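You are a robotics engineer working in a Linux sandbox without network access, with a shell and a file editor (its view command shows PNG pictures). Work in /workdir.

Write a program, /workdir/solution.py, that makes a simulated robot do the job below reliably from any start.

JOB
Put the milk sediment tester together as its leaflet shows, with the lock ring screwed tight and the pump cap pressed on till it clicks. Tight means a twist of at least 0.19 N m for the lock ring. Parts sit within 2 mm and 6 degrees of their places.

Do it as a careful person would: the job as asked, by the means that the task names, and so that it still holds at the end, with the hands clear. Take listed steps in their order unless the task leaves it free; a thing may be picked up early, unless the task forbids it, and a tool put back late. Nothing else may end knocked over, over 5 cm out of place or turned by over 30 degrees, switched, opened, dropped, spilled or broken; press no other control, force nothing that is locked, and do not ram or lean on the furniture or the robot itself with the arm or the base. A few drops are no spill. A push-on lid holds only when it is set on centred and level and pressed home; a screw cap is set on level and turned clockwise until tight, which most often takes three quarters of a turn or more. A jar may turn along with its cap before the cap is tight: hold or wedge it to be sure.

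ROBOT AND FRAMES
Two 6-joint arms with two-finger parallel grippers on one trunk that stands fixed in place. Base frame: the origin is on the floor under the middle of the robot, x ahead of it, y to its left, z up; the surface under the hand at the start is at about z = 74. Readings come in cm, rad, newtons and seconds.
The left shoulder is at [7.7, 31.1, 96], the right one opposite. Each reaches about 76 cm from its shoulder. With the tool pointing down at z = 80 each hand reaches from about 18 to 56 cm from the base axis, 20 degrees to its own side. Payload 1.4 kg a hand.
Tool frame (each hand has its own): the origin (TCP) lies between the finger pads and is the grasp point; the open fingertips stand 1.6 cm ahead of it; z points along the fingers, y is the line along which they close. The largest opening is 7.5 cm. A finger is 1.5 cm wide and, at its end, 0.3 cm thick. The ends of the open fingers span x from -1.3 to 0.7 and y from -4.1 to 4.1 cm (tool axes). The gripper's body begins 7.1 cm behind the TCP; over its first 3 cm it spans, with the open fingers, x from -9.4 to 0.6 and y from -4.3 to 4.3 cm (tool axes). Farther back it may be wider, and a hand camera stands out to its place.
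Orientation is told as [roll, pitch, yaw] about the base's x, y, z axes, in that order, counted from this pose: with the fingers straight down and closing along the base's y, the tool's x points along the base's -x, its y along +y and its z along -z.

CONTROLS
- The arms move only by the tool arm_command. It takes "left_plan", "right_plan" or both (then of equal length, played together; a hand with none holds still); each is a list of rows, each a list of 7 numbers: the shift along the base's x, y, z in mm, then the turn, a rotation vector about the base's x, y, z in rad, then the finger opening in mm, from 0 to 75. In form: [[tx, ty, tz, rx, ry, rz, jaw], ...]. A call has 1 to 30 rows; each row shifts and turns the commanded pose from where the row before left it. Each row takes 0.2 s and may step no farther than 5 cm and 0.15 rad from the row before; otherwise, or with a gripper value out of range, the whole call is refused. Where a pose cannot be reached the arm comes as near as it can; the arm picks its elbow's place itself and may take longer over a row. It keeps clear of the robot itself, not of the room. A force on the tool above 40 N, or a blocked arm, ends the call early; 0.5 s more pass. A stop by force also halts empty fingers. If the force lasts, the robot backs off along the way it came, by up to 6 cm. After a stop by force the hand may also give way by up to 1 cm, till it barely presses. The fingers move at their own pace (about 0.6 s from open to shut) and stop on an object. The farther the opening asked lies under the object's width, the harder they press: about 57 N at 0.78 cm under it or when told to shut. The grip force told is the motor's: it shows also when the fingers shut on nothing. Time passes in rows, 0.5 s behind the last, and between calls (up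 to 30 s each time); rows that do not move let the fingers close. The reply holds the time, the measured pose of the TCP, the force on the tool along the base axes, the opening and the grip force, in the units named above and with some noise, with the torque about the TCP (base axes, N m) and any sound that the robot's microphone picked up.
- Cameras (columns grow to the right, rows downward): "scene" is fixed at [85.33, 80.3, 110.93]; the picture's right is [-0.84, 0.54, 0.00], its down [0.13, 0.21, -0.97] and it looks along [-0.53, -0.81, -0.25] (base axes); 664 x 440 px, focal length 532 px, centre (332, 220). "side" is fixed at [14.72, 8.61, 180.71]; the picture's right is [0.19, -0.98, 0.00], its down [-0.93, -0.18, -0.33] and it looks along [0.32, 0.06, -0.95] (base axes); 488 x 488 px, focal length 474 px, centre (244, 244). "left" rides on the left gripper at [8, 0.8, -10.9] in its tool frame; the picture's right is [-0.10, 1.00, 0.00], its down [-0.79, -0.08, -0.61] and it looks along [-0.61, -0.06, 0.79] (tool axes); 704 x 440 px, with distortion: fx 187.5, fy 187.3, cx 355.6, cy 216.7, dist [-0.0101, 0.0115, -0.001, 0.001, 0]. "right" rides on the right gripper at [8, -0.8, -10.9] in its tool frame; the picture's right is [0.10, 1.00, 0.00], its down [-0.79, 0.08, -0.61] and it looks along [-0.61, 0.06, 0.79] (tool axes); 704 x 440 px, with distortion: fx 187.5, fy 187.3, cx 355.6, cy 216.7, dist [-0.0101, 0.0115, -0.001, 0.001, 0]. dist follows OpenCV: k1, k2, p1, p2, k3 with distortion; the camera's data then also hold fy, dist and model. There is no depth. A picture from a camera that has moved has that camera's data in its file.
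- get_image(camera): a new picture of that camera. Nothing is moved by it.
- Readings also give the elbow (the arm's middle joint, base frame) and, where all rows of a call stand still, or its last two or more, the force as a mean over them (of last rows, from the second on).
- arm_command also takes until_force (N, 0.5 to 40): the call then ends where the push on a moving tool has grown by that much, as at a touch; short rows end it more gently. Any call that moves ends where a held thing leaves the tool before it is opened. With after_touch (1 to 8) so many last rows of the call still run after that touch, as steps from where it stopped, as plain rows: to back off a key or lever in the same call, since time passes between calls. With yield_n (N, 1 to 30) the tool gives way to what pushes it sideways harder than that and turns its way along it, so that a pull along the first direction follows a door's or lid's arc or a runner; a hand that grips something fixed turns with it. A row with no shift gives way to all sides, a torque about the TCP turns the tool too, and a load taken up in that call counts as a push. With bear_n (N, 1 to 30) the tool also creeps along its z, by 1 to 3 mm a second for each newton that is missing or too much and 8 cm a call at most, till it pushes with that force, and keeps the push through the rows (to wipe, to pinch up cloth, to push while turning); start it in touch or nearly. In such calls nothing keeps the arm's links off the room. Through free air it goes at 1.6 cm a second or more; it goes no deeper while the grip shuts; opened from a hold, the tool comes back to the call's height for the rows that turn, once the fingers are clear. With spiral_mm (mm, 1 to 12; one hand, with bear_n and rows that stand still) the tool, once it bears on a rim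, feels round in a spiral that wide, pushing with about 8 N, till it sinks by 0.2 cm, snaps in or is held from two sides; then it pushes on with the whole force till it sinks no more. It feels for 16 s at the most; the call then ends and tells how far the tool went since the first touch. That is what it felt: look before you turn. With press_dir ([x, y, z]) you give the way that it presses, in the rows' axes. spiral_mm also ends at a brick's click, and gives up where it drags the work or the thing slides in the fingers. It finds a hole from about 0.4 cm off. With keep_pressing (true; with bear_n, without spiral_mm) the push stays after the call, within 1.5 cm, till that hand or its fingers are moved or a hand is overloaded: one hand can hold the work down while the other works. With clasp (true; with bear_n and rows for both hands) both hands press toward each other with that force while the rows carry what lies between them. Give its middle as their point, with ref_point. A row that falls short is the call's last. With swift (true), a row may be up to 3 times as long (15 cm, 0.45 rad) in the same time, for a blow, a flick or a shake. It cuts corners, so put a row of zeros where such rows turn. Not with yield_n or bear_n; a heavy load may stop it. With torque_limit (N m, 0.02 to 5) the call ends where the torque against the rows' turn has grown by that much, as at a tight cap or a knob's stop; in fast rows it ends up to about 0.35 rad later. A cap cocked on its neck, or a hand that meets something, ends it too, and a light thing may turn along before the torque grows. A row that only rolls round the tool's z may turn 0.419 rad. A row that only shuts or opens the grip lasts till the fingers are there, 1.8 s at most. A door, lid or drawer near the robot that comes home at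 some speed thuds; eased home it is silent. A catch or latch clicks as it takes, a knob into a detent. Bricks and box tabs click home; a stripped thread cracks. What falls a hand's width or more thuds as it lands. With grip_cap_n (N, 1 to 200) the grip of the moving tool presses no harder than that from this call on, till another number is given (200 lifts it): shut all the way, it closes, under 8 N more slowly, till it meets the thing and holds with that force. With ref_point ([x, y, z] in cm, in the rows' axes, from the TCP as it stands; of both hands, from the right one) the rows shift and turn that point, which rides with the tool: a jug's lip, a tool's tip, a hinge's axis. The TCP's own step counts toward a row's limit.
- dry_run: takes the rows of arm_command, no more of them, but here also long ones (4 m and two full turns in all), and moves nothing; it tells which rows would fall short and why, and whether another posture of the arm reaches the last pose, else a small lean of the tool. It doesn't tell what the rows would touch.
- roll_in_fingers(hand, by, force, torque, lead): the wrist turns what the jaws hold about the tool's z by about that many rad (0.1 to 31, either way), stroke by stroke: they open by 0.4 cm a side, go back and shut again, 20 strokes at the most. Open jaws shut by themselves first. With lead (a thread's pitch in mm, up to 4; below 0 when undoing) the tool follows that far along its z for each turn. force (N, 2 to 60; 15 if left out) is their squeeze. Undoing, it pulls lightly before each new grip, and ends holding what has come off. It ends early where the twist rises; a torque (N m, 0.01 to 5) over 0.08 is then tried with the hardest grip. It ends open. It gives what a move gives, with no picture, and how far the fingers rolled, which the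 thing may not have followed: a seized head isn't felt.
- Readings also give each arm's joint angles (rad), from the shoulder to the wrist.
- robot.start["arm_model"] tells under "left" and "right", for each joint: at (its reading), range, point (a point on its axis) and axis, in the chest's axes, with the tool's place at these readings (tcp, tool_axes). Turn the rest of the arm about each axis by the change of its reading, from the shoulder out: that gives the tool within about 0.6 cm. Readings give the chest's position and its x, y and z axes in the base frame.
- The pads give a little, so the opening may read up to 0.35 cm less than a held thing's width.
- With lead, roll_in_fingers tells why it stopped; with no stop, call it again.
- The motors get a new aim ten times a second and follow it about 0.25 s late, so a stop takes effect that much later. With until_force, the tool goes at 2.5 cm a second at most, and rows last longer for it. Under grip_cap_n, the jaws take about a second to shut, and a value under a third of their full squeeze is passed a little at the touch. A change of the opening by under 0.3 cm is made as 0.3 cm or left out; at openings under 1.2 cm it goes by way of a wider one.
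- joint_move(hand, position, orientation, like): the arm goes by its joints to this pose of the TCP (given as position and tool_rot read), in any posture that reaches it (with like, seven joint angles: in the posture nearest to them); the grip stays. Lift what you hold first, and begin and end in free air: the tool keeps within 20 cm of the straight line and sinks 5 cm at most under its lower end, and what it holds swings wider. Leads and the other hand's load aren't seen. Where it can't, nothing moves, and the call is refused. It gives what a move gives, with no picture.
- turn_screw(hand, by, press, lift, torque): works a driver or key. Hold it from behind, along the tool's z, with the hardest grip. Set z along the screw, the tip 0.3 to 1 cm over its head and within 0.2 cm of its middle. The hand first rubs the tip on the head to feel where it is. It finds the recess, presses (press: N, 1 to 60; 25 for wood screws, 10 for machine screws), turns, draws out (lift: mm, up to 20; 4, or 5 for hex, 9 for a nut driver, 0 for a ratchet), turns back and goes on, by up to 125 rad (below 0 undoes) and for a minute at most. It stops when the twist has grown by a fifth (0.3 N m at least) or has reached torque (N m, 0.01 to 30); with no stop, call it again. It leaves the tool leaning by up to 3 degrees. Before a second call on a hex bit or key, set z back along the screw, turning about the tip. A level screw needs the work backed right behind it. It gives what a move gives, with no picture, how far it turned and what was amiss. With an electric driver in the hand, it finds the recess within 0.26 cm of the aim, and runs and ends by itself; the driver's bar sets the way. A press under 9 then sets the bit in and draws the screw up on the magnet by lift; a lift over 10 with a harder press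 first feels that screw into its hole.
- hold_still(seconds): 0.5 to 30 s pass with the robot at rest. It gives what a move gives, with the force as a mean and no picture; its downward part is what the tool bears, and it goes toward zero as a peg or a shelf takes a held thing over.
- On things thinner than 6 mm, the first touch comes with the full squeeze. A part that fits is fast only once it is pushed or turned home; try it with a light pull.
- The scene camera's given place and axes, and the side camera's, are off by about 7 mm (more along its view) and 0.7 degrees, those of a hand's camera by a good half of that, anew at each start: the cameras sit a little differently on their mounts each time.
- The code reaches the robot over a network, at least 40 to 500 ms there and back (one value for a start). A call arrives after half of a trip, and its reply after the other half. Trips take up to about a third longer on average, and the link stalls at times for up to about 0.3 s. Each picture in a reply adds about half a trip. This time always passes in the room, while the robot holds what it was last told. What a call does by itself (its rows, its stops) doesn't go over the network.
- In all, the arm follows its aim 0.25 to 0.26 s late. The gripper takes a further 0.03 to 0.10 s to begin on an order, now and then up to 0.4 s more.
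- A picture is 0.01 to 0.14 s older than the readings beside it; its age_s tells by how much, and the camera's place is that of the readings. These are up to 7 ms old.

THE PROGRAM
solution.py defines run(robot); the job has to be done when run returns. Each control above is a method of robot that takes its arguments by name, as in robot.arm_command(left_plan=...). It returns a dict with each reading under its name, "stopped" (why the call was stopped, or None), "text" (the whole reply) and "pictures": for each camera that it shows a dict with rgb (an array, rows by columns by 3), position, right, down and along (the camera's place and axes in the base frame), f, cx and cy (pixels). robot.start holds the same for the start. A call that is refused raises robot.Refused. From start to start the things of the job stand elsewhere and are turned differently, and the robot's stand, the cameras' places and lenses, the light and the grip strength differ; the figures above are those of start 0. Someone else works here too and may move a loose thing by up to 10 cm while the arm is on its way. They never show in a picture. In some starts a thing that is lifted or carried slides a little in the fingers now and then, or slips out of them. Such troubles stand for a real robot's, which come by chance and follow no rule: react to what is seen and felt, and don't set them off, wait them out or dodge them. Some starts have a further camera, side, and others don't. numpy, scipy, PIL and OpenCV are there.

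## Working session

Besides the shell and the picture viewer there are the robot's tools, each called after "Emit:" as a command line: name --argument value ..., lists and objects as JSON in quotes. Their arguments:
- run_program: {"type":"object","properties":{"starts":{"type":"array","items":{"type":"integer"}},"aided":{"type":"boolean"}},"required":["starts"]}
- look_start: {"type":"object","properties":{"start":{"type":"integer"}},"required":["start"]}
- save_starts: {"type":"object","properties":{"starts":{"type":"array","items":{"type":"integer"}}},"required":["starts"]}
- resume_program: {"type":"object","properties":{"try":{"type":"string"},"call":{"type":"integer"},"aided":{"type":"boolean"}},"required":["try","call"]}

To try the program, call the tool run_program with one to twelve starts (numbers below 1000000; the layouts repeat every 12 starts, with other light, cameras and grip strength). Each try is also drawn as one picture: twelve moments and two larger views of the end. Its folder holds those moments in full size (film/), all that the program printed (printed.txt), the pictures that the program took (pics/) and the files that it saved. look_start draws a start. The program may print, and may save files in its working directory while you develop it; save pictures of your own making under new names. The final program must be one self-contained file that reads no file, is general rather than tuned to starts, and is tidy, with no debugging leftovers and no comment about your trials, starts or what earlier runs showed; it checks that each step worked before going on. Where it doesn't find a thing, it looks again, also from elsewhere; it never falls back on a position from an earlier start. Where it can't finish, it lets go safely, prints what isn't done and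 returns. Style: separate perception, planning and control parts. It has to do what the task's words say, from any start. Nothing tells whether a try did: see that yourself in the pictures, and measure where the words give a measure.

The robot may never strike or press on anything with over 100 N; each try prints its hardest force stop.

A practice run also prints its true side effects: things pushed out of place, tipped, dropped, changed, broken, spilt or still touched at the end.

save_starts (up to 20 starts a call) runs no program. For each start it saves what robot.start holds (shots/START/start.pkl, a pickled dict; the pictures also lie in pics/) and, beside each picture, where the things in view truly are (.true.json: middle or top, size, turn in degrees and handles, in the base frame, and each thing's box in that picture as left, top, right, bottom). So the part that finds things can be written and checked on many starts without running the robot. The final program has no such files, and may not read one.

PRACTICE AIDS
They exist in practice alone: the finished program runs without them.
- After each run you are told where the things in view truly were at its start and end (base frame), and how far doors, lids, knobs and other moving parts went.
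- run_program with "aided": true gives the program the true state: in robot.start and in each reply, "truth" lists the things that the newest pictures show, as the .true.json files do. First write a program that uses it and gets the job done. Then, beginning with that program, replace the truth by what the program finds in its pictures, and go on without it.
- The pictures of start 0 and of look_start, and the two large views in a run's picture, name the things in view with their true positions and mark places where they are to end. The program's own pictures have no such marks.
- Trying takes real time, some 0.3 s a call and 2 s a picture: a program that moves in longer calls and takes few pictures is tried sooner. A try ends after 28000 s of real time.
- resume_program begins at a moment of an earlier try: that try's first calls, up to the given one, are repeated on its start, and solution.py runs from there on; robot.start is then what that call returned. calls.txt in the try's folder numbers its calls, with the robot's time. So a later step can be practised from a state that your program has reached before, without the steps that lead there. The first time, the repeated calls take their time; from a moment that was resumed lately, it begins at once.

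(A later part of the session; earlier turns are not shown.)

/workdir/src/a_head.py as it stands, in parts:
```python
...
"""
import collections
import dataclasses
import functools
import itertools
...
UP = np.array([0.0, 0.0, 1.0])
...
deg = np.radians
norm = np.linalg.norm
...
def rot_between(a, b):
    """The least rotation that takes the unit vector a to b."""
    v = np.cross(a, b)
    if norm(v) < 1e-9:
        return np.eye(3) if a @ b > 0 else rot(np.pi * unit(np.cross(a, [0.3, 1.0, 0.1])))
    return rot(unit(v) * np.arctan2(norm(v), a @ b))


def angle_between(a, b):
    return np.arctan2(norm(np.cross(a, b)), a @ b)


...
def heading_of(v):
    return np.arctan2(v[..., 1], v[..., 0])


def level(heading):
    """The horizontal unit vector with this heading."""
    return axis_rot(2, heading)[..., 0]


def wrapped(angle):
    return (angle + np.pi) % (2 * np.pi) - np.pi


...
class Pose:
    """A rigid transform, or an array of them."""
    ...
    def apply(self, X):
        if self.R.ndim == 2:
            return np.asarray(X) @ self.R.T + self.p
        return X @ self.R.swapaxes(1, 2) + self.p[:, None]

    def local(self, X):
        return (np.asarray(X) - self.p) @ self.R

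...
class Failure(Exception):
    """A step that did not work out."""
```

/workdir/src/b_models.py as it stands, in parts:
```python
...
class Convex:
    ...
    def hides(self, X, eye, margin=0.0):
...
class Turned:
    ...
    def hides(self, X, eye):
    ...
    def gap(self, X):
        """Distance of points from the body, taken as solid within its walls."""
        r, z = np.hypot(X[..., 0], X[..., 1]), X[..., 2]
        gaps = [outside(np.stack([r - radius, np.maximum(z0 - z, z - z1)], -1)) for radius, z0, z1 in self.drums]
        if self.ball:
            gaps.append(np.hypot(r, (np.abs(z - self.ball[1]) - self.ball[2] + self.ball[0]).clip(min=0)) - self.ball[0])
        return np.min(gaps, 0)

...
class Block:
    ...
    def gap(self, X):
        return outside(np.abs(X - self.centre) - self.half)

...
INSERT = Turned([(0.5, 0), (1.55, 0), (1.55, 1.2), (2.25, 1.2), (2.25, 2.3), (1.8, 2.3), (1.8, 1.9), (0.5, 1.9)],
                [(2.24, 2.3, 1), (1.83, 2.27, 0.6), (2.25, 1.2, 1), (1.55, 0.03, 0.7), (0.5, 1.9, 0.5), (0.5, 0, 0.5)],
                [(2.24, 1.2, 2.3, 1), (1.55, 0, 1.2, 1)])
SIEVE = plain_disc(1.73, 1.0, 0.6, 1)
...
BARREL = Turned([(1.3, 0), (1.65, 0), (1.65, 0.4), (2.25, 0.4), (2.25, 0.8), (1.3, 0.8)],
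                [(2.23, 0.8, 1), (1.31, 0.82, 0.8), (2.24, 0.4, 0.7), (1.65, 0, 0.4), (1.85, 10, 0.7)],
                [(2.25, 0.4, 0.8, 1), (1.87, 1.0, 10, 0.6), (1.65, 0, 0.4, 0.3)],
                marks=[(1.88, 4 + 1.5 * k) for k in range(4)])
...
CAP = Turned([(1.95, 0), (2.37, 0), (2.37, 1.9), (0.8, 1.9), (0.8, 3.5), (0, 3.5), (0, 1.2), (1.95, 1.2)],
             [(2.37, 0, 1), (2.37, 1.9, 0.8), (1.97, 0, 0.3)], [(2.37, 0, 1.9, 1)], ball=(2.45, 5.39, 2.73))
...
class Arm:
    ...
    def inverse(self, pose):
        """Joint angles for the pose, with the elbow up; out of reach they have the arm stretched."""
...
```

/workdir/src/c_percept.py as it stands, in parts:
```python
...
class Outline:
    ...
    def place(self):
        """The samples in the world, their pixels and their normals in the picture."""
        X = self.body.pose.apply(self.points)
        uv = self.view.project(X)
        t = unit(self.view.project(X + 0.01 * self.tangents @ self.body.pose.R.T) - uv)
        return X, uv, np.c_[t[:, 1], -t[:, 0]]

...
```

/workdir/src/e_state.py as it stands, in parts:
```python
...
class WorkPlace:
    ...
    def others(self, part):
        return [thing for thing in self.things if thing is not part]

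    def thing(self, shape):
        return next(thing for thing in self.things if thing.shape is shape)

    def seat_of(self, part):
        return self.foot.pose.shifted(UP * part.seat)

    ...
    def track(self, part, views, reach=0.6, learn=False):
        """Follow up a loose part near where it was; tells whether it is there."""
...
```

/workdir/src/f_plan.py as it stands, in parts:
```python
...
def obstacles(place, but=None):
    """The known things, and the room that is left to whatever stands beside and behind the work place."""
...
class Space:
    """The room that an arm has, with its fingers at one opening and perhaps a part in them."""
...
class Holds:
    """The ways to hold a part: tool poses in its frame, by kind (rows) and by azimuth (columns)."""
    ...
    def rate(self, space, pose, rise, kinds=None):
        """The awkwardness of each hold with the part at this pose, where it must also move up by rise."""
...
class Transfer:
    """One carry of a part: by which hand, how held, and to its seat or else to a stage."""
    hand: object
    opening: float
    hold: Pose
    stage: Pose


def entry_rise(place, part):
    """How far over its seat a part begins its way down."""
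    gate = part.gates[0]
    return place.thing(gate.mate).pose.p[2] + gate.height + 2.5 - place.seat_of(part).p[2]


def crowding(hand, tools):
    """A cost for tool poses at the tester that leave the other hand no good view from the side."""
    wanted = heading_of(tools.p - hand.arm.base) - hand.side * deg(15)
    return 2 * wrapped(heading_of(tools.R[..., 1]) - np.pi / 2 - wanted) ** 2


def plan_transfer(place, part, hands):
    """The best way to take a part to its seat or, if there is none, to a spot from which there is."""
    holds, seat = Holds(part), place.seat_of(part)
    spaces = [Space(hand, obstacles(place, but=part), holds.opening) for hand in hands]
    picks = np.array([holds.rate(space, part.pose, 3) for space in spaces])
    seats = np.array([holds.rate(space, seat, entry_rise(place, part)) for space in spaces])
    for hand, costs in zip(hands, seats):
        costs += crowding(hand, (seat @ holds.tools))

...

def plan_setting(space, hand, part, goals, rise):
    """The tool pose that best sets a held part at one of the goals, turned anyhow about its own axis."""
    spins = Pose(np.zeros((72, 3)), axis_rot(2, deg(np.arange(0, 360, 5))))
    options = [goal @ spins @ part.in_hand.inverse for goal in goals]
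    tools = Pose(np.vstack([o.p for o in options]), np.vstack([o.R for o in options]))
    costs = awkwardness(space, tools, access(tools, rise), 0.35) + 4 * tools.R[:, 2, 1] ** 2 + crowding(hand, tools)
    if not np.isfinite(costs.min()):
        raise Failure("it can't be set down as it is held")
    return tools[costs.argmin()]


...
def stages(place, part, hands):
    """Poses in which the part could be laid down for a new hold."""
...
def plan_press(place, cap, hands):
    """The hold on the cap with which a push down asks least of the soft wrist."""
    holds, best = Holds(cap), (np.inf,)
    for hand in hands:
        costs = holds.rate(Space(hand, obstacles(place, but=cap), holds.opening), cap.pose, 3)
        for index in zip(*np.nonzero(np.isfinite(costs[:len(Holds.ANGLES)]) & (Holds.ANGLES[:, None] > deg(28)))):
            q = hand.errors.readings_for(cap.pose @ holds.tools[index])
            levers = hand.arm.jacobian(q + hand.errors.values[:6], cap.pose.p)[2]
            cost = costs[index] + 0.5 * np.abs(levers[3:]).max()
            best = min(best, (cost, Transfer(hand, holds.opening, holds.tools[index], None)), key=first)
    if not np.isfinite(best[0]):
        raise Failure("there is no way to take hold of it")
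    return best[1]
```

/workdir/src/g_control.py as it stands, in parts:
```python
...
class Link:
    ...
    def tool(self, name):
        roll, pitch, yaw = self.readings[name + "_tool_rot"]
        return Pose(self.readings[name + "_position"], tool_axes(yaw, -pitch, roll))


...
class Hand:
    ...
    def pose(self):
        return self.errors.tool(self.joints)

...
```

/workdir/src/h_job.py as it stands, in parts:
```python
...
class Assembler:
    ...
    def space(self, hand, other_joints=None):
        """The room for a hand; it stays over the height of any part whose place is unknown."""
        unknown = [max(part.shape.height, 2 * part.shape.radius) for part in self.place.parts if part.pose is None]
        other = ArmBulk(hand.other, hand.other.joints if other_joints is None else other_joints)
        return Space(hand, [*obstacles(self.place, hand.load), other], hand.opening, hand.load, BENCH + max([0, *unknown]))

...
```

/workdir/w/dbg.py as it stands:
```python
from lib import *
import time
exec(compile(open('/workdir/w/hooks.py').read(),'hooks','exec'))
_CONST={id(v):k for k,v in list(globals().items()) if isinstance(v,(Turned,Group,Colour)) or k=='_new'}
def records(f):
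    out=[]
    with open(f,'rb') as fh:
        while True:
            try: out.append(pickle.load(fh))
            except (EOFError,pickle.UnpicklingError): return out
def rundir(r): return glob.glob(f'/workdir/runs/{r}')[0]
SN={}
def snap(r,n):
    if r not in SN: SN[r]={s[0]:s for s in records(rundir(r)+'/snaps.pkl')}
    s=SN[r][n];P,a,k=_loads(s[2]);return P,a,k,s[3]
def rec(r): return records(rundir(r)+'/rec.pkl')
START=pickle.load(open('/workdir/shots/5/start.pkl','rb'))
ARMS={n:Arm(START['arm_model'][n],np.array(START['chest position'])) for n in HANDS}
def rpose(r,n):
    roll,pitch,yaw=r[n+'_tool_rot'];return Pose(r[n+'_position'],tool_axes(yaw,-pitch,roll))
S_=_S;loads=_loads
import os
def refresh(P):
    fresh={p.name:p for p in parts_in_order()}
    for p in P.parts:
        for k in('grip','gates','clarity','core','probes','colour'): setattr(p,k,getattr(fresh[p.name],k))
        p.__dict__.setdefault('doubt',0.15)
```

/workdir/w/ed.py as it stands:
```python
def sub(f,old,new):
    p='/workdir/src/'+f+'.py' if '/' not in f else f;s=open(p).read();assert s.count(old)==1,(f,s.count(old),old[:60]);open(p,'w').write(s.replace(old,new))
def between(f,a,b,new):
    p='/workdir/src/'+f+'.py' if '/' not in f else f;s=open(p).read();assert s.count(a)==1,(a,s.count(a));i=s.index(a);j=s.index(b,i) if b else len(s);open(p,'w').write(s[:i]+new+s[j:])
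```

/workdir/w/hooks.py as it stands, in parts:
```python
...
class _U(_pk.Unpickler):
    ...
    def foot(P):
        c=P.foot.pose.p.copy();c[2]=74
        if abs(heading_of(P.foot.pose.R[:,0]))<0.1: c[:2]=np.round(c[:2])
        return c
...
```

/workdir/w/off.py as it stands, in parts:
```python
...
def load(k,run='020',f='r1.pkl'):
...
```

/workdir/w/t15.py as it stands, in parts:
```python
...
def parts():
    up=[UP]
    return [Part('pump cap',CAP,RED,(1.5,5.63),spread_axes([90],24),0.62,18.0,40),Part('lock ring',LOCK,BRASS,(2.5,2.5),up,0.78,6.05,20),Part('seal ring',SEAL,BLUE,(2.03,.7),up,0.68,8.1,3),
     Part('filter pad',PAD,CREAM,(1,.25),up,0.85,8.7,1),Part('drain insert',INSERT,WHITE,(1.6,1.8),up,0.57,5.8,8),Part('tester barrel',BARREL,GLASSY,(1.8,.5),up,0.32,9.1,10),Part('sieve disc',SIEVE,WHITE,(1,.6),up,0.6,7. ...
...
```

View /workdir/w/a.png

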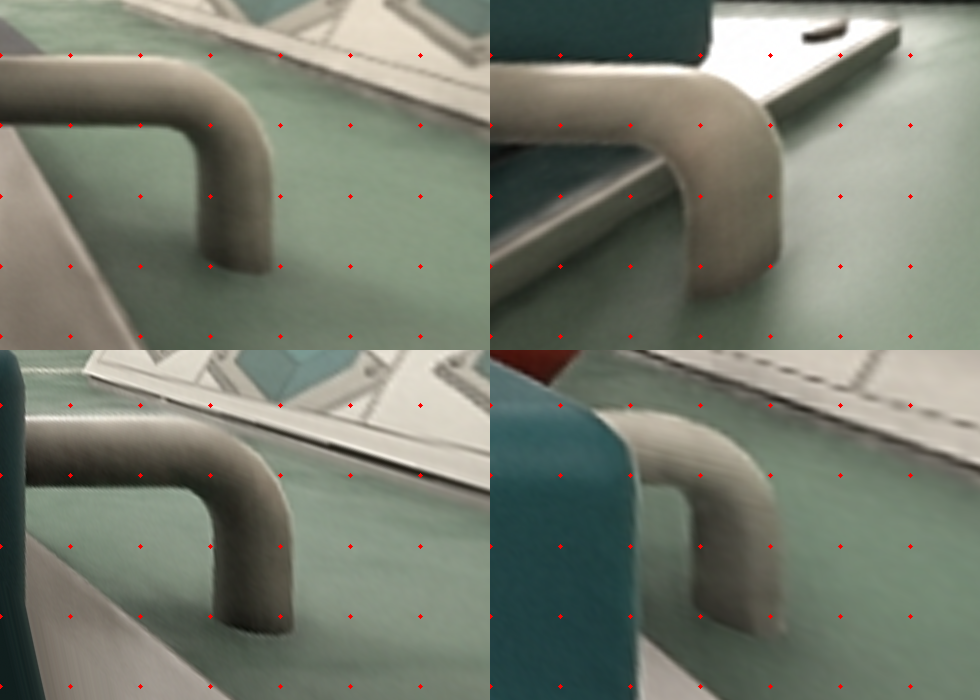

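```bash
cd /workdir/w; export OMP_NUM_THREADS=1 OPENBLAS_NUM_THREADS=1; cat t31.py; cat > scen.py <<'E'
from dbg import *
class H:
    def __init__(s,name,errors): s.name,s.side,s.errors,s.arm,s.tried=name,1 if name=='left' else -1,errors,errors.arm,[]
def scene(k):
    run='033_start%d'%(120+k);P,a,kw,T=snap(run,8);refresh(P);views=a[1]
    hands=[H('left',views[0].errors),H('right',views[-1].errors)]
    for p in P.parts:
        t=T[p.name];c=np.array(t['centre'],float);ax=UP
        if p.shape is CAP: ax=p.pose.axis
        elif t['tilt']>10:
            loc=P.tray.pose.local(c);ax=level(heading_of(P.tray.pose.R@(loc*(1,1,0))))*np.sin(deg(t['tilt']))+UP*np.cos(deg(t['tilt']))
        if p.pose is None or p.shape is SIEVE: p.pose=Pose(c-ax*p.shape.height/2,rot_between(UP,ax))
    return P,hands
def describe(part,r):
    g=part.pose@r.hold
    return '%s hd %4.0f tilt %3.0f ang %3.0f%s'%(r.hand.name[0],wrapped(heading_of(g.R[:,1])-np.pi/2)*57.3,np.degrees(angle_between(g.axis,-UP)),np.degrees(angle_between(r.hold.axis,-UP)),' STAGE' if r.stage else '')
E
cat > t42.py <<'E'
from scen import *
for k in map(int,sys.argv[1:]):
    P,hands=scene(k);o=[]
    for p in P.parts:
        for n in range(3):
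            try: r=plan_transfer(P,p,hands)
            except Failure as f: o.append('%s: %s'%(p.name[:4],str(f).upper()));break
            o.append('%s: %s'%(p.name[:4],describe(p,r)))
            if r.stage is None: break
            p.pose=r.stage
        p.pose=P.seat_of(p);P.stack.append(p)
    print(k,' | '.join(o),flush=True)
E
(python3 t42.py 0 1 2 3 4 5 > o1.txt &  python3 t42.py 6 7 8 9 10 11 > o2.txt; wait); cat o1.txt o2.txt
```

```text
from dbg import *
import off
b=pickle.load(open('/workdir/runs/028_start5/ck_pumpF.pkl','rb'));A=loads(b[0]);P=A.place;f0=P.foot.pose
things=[t for t in P.things+[P.leaflet]];rel=[f0.inverse@t.pose for t in things]
for k in (0,1,2,3,6,9):
    for t,r in zip(things,rel): t.pose=off.truefoot(k)@r
    cap=P.parts[6];t=time.time();tr=plan_press(P,cap,A.hands);g=cap.pose@tr.hold;h=tr.hand;q=h.errors.readings_for(g);lv=h.arm.jacobian(q,cap.pose.p)[2]
    print(k,h.name,'hd %.0f tilt %.0f'%(np.degrees(heading_of(g.R[:,1]))-90,np.degrees(angle_between(g.axis,-UP))),np.degrees(q).round(),lv.round(),'mm/N %.1f'%(0.1*(lv**2/h.arm.STIFFNESS).sum()),'%.1fs'%(time.time()-t))
0 drai: l hd  -12 tilt  31 ang  30 | siev: l hd  -20 tilt  30 ang  30 | seal: l hd  -36 tilt  30 ang  30 | filt: l hd  -19 tilt  32 ang  30 | test: r hd   38 tilt  45 ang  45 | lock: l hd  -56 tilt  56 ang  56 | pump: r hd   11 tilt   3 ang  90
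1 drai: r hd   26 tilt  35 ang  35 | siev: r hd   10 tilt  51 ang  20 | seal: l hd   -0 tilt  40 ang  40 | filt: r hd   45 tilt  20 ang  20 | test: r hd  -11 tilt  45 ang  45 | lock: l hd  -48 tilt  56 ang  56 | pump: r hd  -38 tilt   7 ang  90 STAGE | pump: r hd  -90 tilt  28 ang  62
2 drai: l hd  -18 tilt  37 ang  35 | siev: l hd   -5 tilt  15 ang  59 | seal: r hd  -10 tilt  25 ang  25 | filt: r hd   49 tilt  26 ang  25 | test: r hd   -8 tilt  45 ang  45 | lock: r hd    4 tilt  58 ang  59 | pump: l hd   53 tilt  19 ang  80
3 drai: r hd   15 tilt  31 ang  30 | siev: r hd   40 tilt  40 ang  40 | seal: l hd  -10 tilt  45 ang  45 | filt: r hd   46 tilt  31 ang  30 | test: r hd   19 tilt  45 ang  45 | lock: r hd    1 tilt  56 ang  56 | pump: r hd   49 tilt  27 ang  90
4 drai: l hd  -15 tilt  40 ang  40 | siev: r hd   40 tilt  30 ang  30 | seal: r hd   34 tilt  30 ang  30 | filt: r hd   46 tilt  20 ang  20 | test: l hd  -47 tilt  45 ang  45 | lock: r hd   -3 tilt  56 ang  56 | pump: l hd  -11 tilt  51 ang 135 STAGE | pump: l hd   25 tilt  24 ang  66
5 drai: r hd  -39 tilt  36 ang  35 | siev: r hd   40 tilt  30 ang  30 | seal: l hd  -20 tilt  40 ang  40 | filt: r hd   45 tilt  20 ang  20 | test: r hd   -7 tilt  45 ang  45 | lock: l hd  -48 tilt  59 ang  59 | pump: r hd  -82 tilt  27 ang  62
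6 drai: l hd  -22 tilt  42 ang  40 | siev: r hd   40 tilt  30 ang  30 | seal: r hd  -20 tilt  20 ang  20 | filt: r hd   40 tilt  20 ang  20 | test: l hd  -65 tilt  45 ang  45 | lock: l hd  -57 tilt  59 ang  59 | pump: r hd  117 tilt  32 ang  59
7 drai: l hd   -8 tilt  41 ang  40 | siev: r hd   40 tilt  30 ang  30 | seal: r hd   31 tilt  30 ang  30 | filt: r hd   39 tilt  19 ang  20 | test: r hd   21 tilt  45 ang  45 | lock: l hd  -62 tilt  56 ang  56 | pump: r hd    1 tilt   2 ang  90 STAGE | pump: r hd   90 tilt  28 ang  62
8 drai: r hd   57 tilt  30 ang  30 | siev: l hd  -18 tilt  25 ang  53 | seal: l hd  -61 tilt  45 ang  45 | filt: r hd   48 tilt  29 ang  30 | test: r hd   30 tilt  44 ang  45 | lock: l hd  -37 tilt  58 ang  59 | pump: r hd  -50 tilt  24 ang  66
9 drai: r hd   39 tilt  30 ang  30 | siev: l hd  -20 tilt  35 ang  35 | seal: r hd    0 tilt  30 ang  30 | filt: r hd   50 tilt  31 ang  30 | test: l hd  -38 tilt  45 ang  45 | lock: l hd  -40 tilt  59 ang  59 | pump: r hd   75 tilt  28 ang  62
10 drai: l hd  -42 tilt  30 ang  30 | siev: r hd  161 tilt  28 ang  35 | seal: l hd    3 tilt  30 ang  30 | filt: l hd  -26 tilt  25 ang  25 | test: l hd  -16 tilt  45 ang  45 | lock: r hd   13 tilt  56 ang  56 | pump: r hd  110 tilt  27 ang  62
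11 drai: r hd   38 tilt  31 ang  30 | siev: r hd  155 tilt  14 ang  40 | seal: r hd   52 tilt  35 ang  35 | filt: r hd   45 tilt  20 ang  20 | test: l hd  -57 tilt  50 ang  50 | lock: l hd  -40 tilt  58 ang  59 | pump: r hd  -94 tilt  29 ang 114 STAGE | pump: r hd   93 tilt  24 ang  66
```

```bash
cd /workdir/w; export OMP_NUM_THREADS=1 OPENBLAS_NUM_THREADS=1; cat > e1.py <<'E'
from ed import *
sub('a_head','import collections\n','import collections\nimport copy\n')
sub('f_plan','''    hold: Pose
    stage: Pose
''','''    hold: Pose
    stage: Pose = None
    cost: float = 0.0
''')
sub('f_plan','Transfer(hand, holds.opening, holds.tools[index], None)','Transfer(hand, holds.opening, holds.tools[index])')
between('f_plan','def plan_transfer(','def plan_setting(','''def best_transfer(place, part, hands, later=None):
    """The best way to take a part to its seat, or to a stage from which there is a better one.

    With later, the work place as it will be at the part's turn, it is taken to a stage in any case.
    """
    holds, seat, then = Holds(part), place.seat_of(part), later or place
    spaces = [Space(hand, obstacles(place, but=part), holds.opening) for hand in hands]
    picks = np.array([holds.rate(space, part.pose, 3) + blindness(space, part, part.pose @ holds.tools, place) for space in spaces])
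    seats = np.array([holds.rate(Space(hand, obstacles(then, but=part), holds.opening), seat, entry_rise(then, part))
                      + crowding(hand, seat @ holds.tools) for hand in hands])
    seats -= min(seats.min(), 1e9)

    def best(starts, ends, stage=None):
        costs = starts.min(2) + ends.min(2) + holds.costs * (1 if stage is None else 0.1)
        h, kind = np.unravel_index(costs.argmin(), costs.shape)
        return Transfer(hands[h], holds.opening, holds.tools[kind, starts[h, kind].argmin()], stage, costs[h, kind])

    options = [] if later else [best(picks, seats)]
    if later or options[0].cost > 6:
        useful = np.minimum(picks.min(2), seats.min(2))
        for stage in stages(place, part, hands):
            there = np.array([holds.rate(space, stage, 3, kinds) for space, kinds in zip(spaces, useful)])
            options.append(best(picks, there, stage))
            options[-1].cost += best(there, seats).cost + 4 + 0.02 * norm(stage.p - part.pose.p) - 0.5 * min(options[-1].cost, 6)
    return min(options, key=lambda option: option.cost, default=Transfer(None, 0, None, cost=np.inf))


def plan_transfer(place, hands):
    """The part to move next, and how. One that the growing tester would shut in is moved out beforehand."""
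    part = place.next_part
    if part.shape is BARREL:
        for waiting in place.parts[place.parts.index(part) + 1:]:
            later = place.at_turn_of(waiting)
            cost = best_transfer(later, waiting, hands).cost
            if cost > 8 and (early := best_transfer(place, waiting, hands, later)).cost < cost - 2:
                return waiting, early
    transfer = best_transfer(place, part, hands)
    if not np.isfinite(transfer.cost):
        raise Failure("there is no way to take hold of it")
    return part, transfer


''')
sub('f_plan','def best_transfer(','''def blindness(space, part, tools, place):
    """A cost for tool poses from which other things hide the part from the hand's camera."""
    eyes = (tools @ space.errors.mount).p
    hidden = [np.any([thing.hides(eyes.reshape(-1, 3), point) for thing in place.others(part) if thing.gap(point) < 15] or [False], 0)
              for point in part.pose.apply(part.probes[::3] + 0.2 * UP)]
    return 1.5 * np.broadcast_to(np.mean(np.broadcast_arrays(*hidden), 0), eyes.size // 3).reshape(eyes.shape[:-1]) ** 2


def best_transfer(''')
sub('e_state','''    def seat_of(self, part):''','''    def at_turn_of(self, part):
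        """The work place as it will be when all that comes before this part has been fitted."""
        later = copy.copy(self)
        later.stack = [copy.copy(earlier) for earlier in self.parts[:self.parts.index(part)]]
        for earlier in later.stack:
            earlier.pose = self.seat_of(earlier)
        later.parts = later.stack + self.parts[len(later.stack):]
        return later

    def seat_of(self, part):''')
E
python3 e1.py; cat > t42.py <<'E'
from scen import *
for k in map(int,sys.argv[1:]):
    P,hands=scene(k);o=[];t0=time.time()
    for p in P.parts:
        if p.shape in (INSERT,BARREL):
            for w in P.parts[5:]:
                L=P.at_turn_of(w);a=best_transfer(L,w,hands)
                if a.cost>5:
                    b=best_transfer(P,w,hands,L);o.append('[%s later %.1f now %.1f %s]'%(w.name[:4],a.cost,b.cost,describe(w,b) if np.isfinite(b.cost) else ''))
        for n in range(3):
            r=best_transfer(P,p,hands)
            if not np.isfinite(r.cost): o.append('%s: NO WAY'%p.name[:4]);break
            o.append('%s %.1f'%(p.name[:4],r.cost)+(' '+describe(p,r) if r.cost>3 else ''))
            if r.stage is None: break
            p.pose=r.stage
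        p.pose=P.seat_of(p);P.stack.append(p)
    print(k,' | '.join(o),'%.0fs'%(time.time()-t0),flush=True)
E
(python3 t42.py 0 1 2 3 4 5 > o1.txt &  python3 t42.py 6 7 8 9 10 11 > o2.txt; wait); cat o1.txt o2.txt
```

```text
0 drai 0.0 | siev 0.0 | seal 0.0 | filt 0.1 | test 0.0 | lock 2.0 | pump 1.5 7s
1 [pump later 5.8 now 6.0 r hd  -38 tilt  24 ang  65 STAGE] | drai 0.1 | siev 0.4 | seal 0.4 | filt 0.0 | [pump later 5.8 now 6.0 r hd  -38 tilt  24 ang  65 STAGE] | test 0.0 | lock 2.0 | pump 5.8 r hd  -38 tilt   7 ang  90 STAGE | pump 0.4 17s
2 drai 0.0 | siev 1.5 | seal 0.1 | filt 0.0 | test 0.0 | lock 1.6 | pump 1.4 7s
3 drai 0.0 | siev 0.3 | seal 0.4 | filt 0.1 | test 0.0 | lock 2.0 | pump 4.1 r hd   49 tilt  27 ang  90 6s
4 [pump later 10.2 now 9.3 r hd  -10 tilt  31 ang 110 STAGE] | drai 0.2 | siev 0.0 | seal 0.0 | filt 0.0 | [pump later 10.2 now 10.1 l hd  -11 tilt  51 ang 135 STAGE] | test 0.0 | lock 2.0 | pump 10.2 l hd  -11 tilt  51 ang 135 STAGE | pump 0.5 18s
5 drai 1.7 | siev 0.0 | seal 0.2 | filt 0.0 | test 0.0 | lock 1.7 | pump 0.4 8s
6 drai 0.2 | siev 0.0 | seal 0.4 | filt 0.1 | test 0.0 | lock 1.9 | pump 0.8 9s
7 [pump later 5.8 now 5.8 r hd    1 tilt   2 ang  90 STAGE] | drai 0.2 | siev 0.0 | seal 0.0 | filt 0.0 | [pump later 5.8 now 5.8 r hd    1 tilt   2 ang  90 STAGE] | test 0.0 | lock 2.5 | pump 5.8 r hd    1 tilt   2 ang  90 STAGE | pump 0.4 17s
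8 drai 0.1 | siev 1.0 | seal 0.9 | filt 0.0 | test 0.0 | lock 1.4 | pump 0.2 7s
9 drai 0.0 | siev 0.0 | seal 0.9 | filt 0.1 | test 0.0 | lock 1.9 | pump 0.3 8s
10 drai 0.0 | siev 3.1 r hd  161 tilt  28 ang  35 | seal 0.0 | filt 0.0 | test 0.0 | lock 2.0 | pump 0.4 7s
11 [pump later 5.6 now 5.5 r hd  -94 tilt  29 ang 114 STAGE] | drai 0.1 | siev 2.2 | seal 0.1 | filt 0.0 | [pump later 5.6 now 5.5 r hd  -94 tilt  29 ang 114 STAGE] | test 0.1 | lock 1.6 | pump 5.6 r hd  -94 tilt  29 ang 114 STAGE | pump 0.5 18s
```

```bash
cd /workdir/w; export OMP_NUM_THREADS=1 OPENBLAS_NUM_THREADS=1; ls ../runs/032_start4/ck_* | tr '\n' ' '; cat > t43.py <<'E'
from scen import *
A=loads(pickle.load(open('/workdir/runs/032_start4/ck_700.pkl','rb'))[0]);P=A.place;refresh(P)
Q,hands=scene(4)
for W,hs in ((P,A.hands),(Q.at_turn_of(Q.parts[6]),hands),(Q,hands)):
    L=W.foot.pose.inverse@W.leaflet.pose;print('leaflet',L.p,L.R[:,0],W.leaflet.shape.half)
    cap=W.parts[6];print(cap.pose.p,cap.pose.axis);holds=Holds(cap)
    for h in hs:
        sp=Space(h,obstacles(W,but=cap),holds.opening);c=holds.rate(sp,cap.pose,3)
        print(h.name,[(int(i),int(j),round(c[i,j],1)) for i,j in zip(*np.nonzero(np.isfinite(c)))][:12])
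print(len(Holds.ANGLES),len(Holds.INVERTED_ANGLES),holds.costs[38:])
for k in range(12):
    Q,_=scene(k);L=Q.foot.pose.inverse@Q.leaflet.pose;print(k,L.p,L.R[:,0],Q.leaflet.shape.half)
E
python3 t43.py
```

```text
../runs/032_start4/ck_103.pkl ../runs/032_start4/ck_159.pkl ../runs/032_start4/ck_210.pkl ../runs/032_start4/ck_328.pkl ../runs/032_start4/ck_438.pkl ../runs/032_start4/ck_46.pkl ../runs/032_start4/ck_565.pkl ../runs/032_start4/ck_700.pkl leaflet [ 23.23 -12.25  -2.87] [ 0.87 -0.02 -0.5 ] [ 4.   33.02 16.  ]
[58.6  -6.07 76.34] [ 0.98 -0.18  0.02]
left []
right []
leaflet [ 23.15 -12.09  -2.87] [ 0.87 -0.02 -0.5 ] [ 4.   32.66 16.  ]
[58.56 -6.16 76.38] [ 0.98 -0.18  0.01]
left [(48, 32, np.float64(6.1))]
right []
leaflet [ 23.15 -12.09  -2.87] [ 0.87 -0.02 -0.5 ] [ 4.   32.66 16.  ]
[58.56 -6.16 76.38] [ 0.98 -0.18  0.01]
left [(48, 32, np.float64(6.1))]
right [(47, 1, np.float64(5.6))]
25 13 [20. 20. 20. 20. 20. 20. 20. 20. 20. 20. 20.]
0 [19.56  5.99 -2.87] [ 0.87 -0.02 -0.5 ] [ 4.   22.29 16.  ]
1 [23.89  6.53 -2.87] [ 0.85  0.16 -0.5 ] [ 4.   22.14 16.  ]
2 [17.11 -6.66 -2.87] [ 0.86  0.05 -0.5 ] [ 4.   22.48 16.  ]
3 [21.86 -3.51 -2.87] [ 0.85 -0.18 -0.5 ] [ 4.   22.14 16.  ]
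4 [ 23.15 -12.09  -2.87] [ 0.87 -0.02 -0.5 ] [ 4.   32.66 16.  ]
5 [ 20.16 -13.14  -2.87] [ 0.86  0.11 -0.5 ] [ 4.   28.41 16.  ]
6 [19.22 -5.24 -2.87] [ 0.87 -0.   -0.5 ] [ 4.   22.22 16.  ]
7 [21.34 -6.05 -2.87] [ 0.86  0.11 -0.5 ] [ 4.   22.27 16.  ]
8 [12.65 -7.63 -2.87] [ 0.87 -0.02 -0.5 ] [ 4.   22.24 16.  ]
9 [23.35  4.07 -2.87] [ 0.85  0.18 -0.5 ] [ 4.   22.13 16.  ]
10 [23.16 -7.82 -2.87] [ 0.86 -0.09 -0.5 ] [ 4.   22.23 16.  ]
11 [23.01 -2.22 -2.87] [ 0.86 -0.07 -0.5 ] [ 4.   22.19 16.  ]
```

```bash
cd /workdir/w; export OMP_NUM_THREADS=1 OPENBLAS_NUM_THREADS=1; cat > t44.py <<'E'
from dbg import *
R={r[0]:r for r in rec('032_start1')}
for n,c0,c1 in ((58,342,348),(60,355,367),(62,375,381),(64,389,399),(66,408,419),(68,426,433)):
    P,a,k,T=snap('032_start1',n);refresh(P);part,views=a[:2];P.track(*a,**k);v=views[0]
    e=v.errors;tips=np.array([(x,y,1.6) for x in(.6,-.6) for y in(-2.5,2.5)])
    bias=v.tool.apply(tips)[:,2].min()-e.tool(v.joints).apply(tips)[:,2].min()
    o=[]
    for c in range(c0+1,c1+1):
        r=R[c];q=e.arm.inverse(rpose(r[3],'right'))
        o.append('%.2f(%+.1f|%.0f)'%(e.tool(q).apply(tips)[:,2].min()+bias-part.pose.p[2],sum(x[2] for x in r[2].get('right_plan',[]))/10,r[3]['right_wrist_force'][2]))
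    print(n,*o)
E
python3 t44.py
```

```text
58 0.17(-2.6|4) 0.17(-0.1|7) 0.17(-0.1|8) 0.14(-0.1|13) 0.14(-0.1|15) 0.18(+0.5|3)
60 0.21(-2.5|1) 0.20(-0.1|4) 0.19(-0.1|6) 0.18(-0.1|8) 0.17(-0.1|8) 0.16(-0.1|9) 0.15(-0.1|11) 0.15(-0.1|12) 0.12(-0.1|13) 0.12(-0.1|14) 0.12(-0.1|14) 0.19(+1.0|4)
62 0.18(-2.4|2) 0.12(-0.1|6) 0.15(-0.1|6) 0.15(-0.1|8) 0.15(-0.1|10) 0.18(+0.4|3)
64 0.16(-2.6|2) 0.16(-0.1|3) 0.16(-0.1|4) 0.16(-0.1|4) 0.15(-0.1|5) 0.16(-0.1|5) 0.15(-0.1|6) 0.15(-0.1|5) 0.13(-0.1|8) 0.18(+0.7|1)
66 0.22(-2.4|0) 0.18(-0.1|3) 0.18(-0.1|3) 0.18(-0.1|4) 0.17(-0.1|5) 0.15(-0.1|5) 0.16(-0.1|5) 0.18(-0.1|6) 0.18(-0.1|8) 0.16(-0.1|10) 0.22(+0.9|2)
68 0.23(-2.6|9) 0.21(-0.2|14) 0.19(-0.1|17) 0.18(-0.1|22) 0.17(-0.1|27) 0.15(-0.1|31) 0.25(-0.1|3)
```

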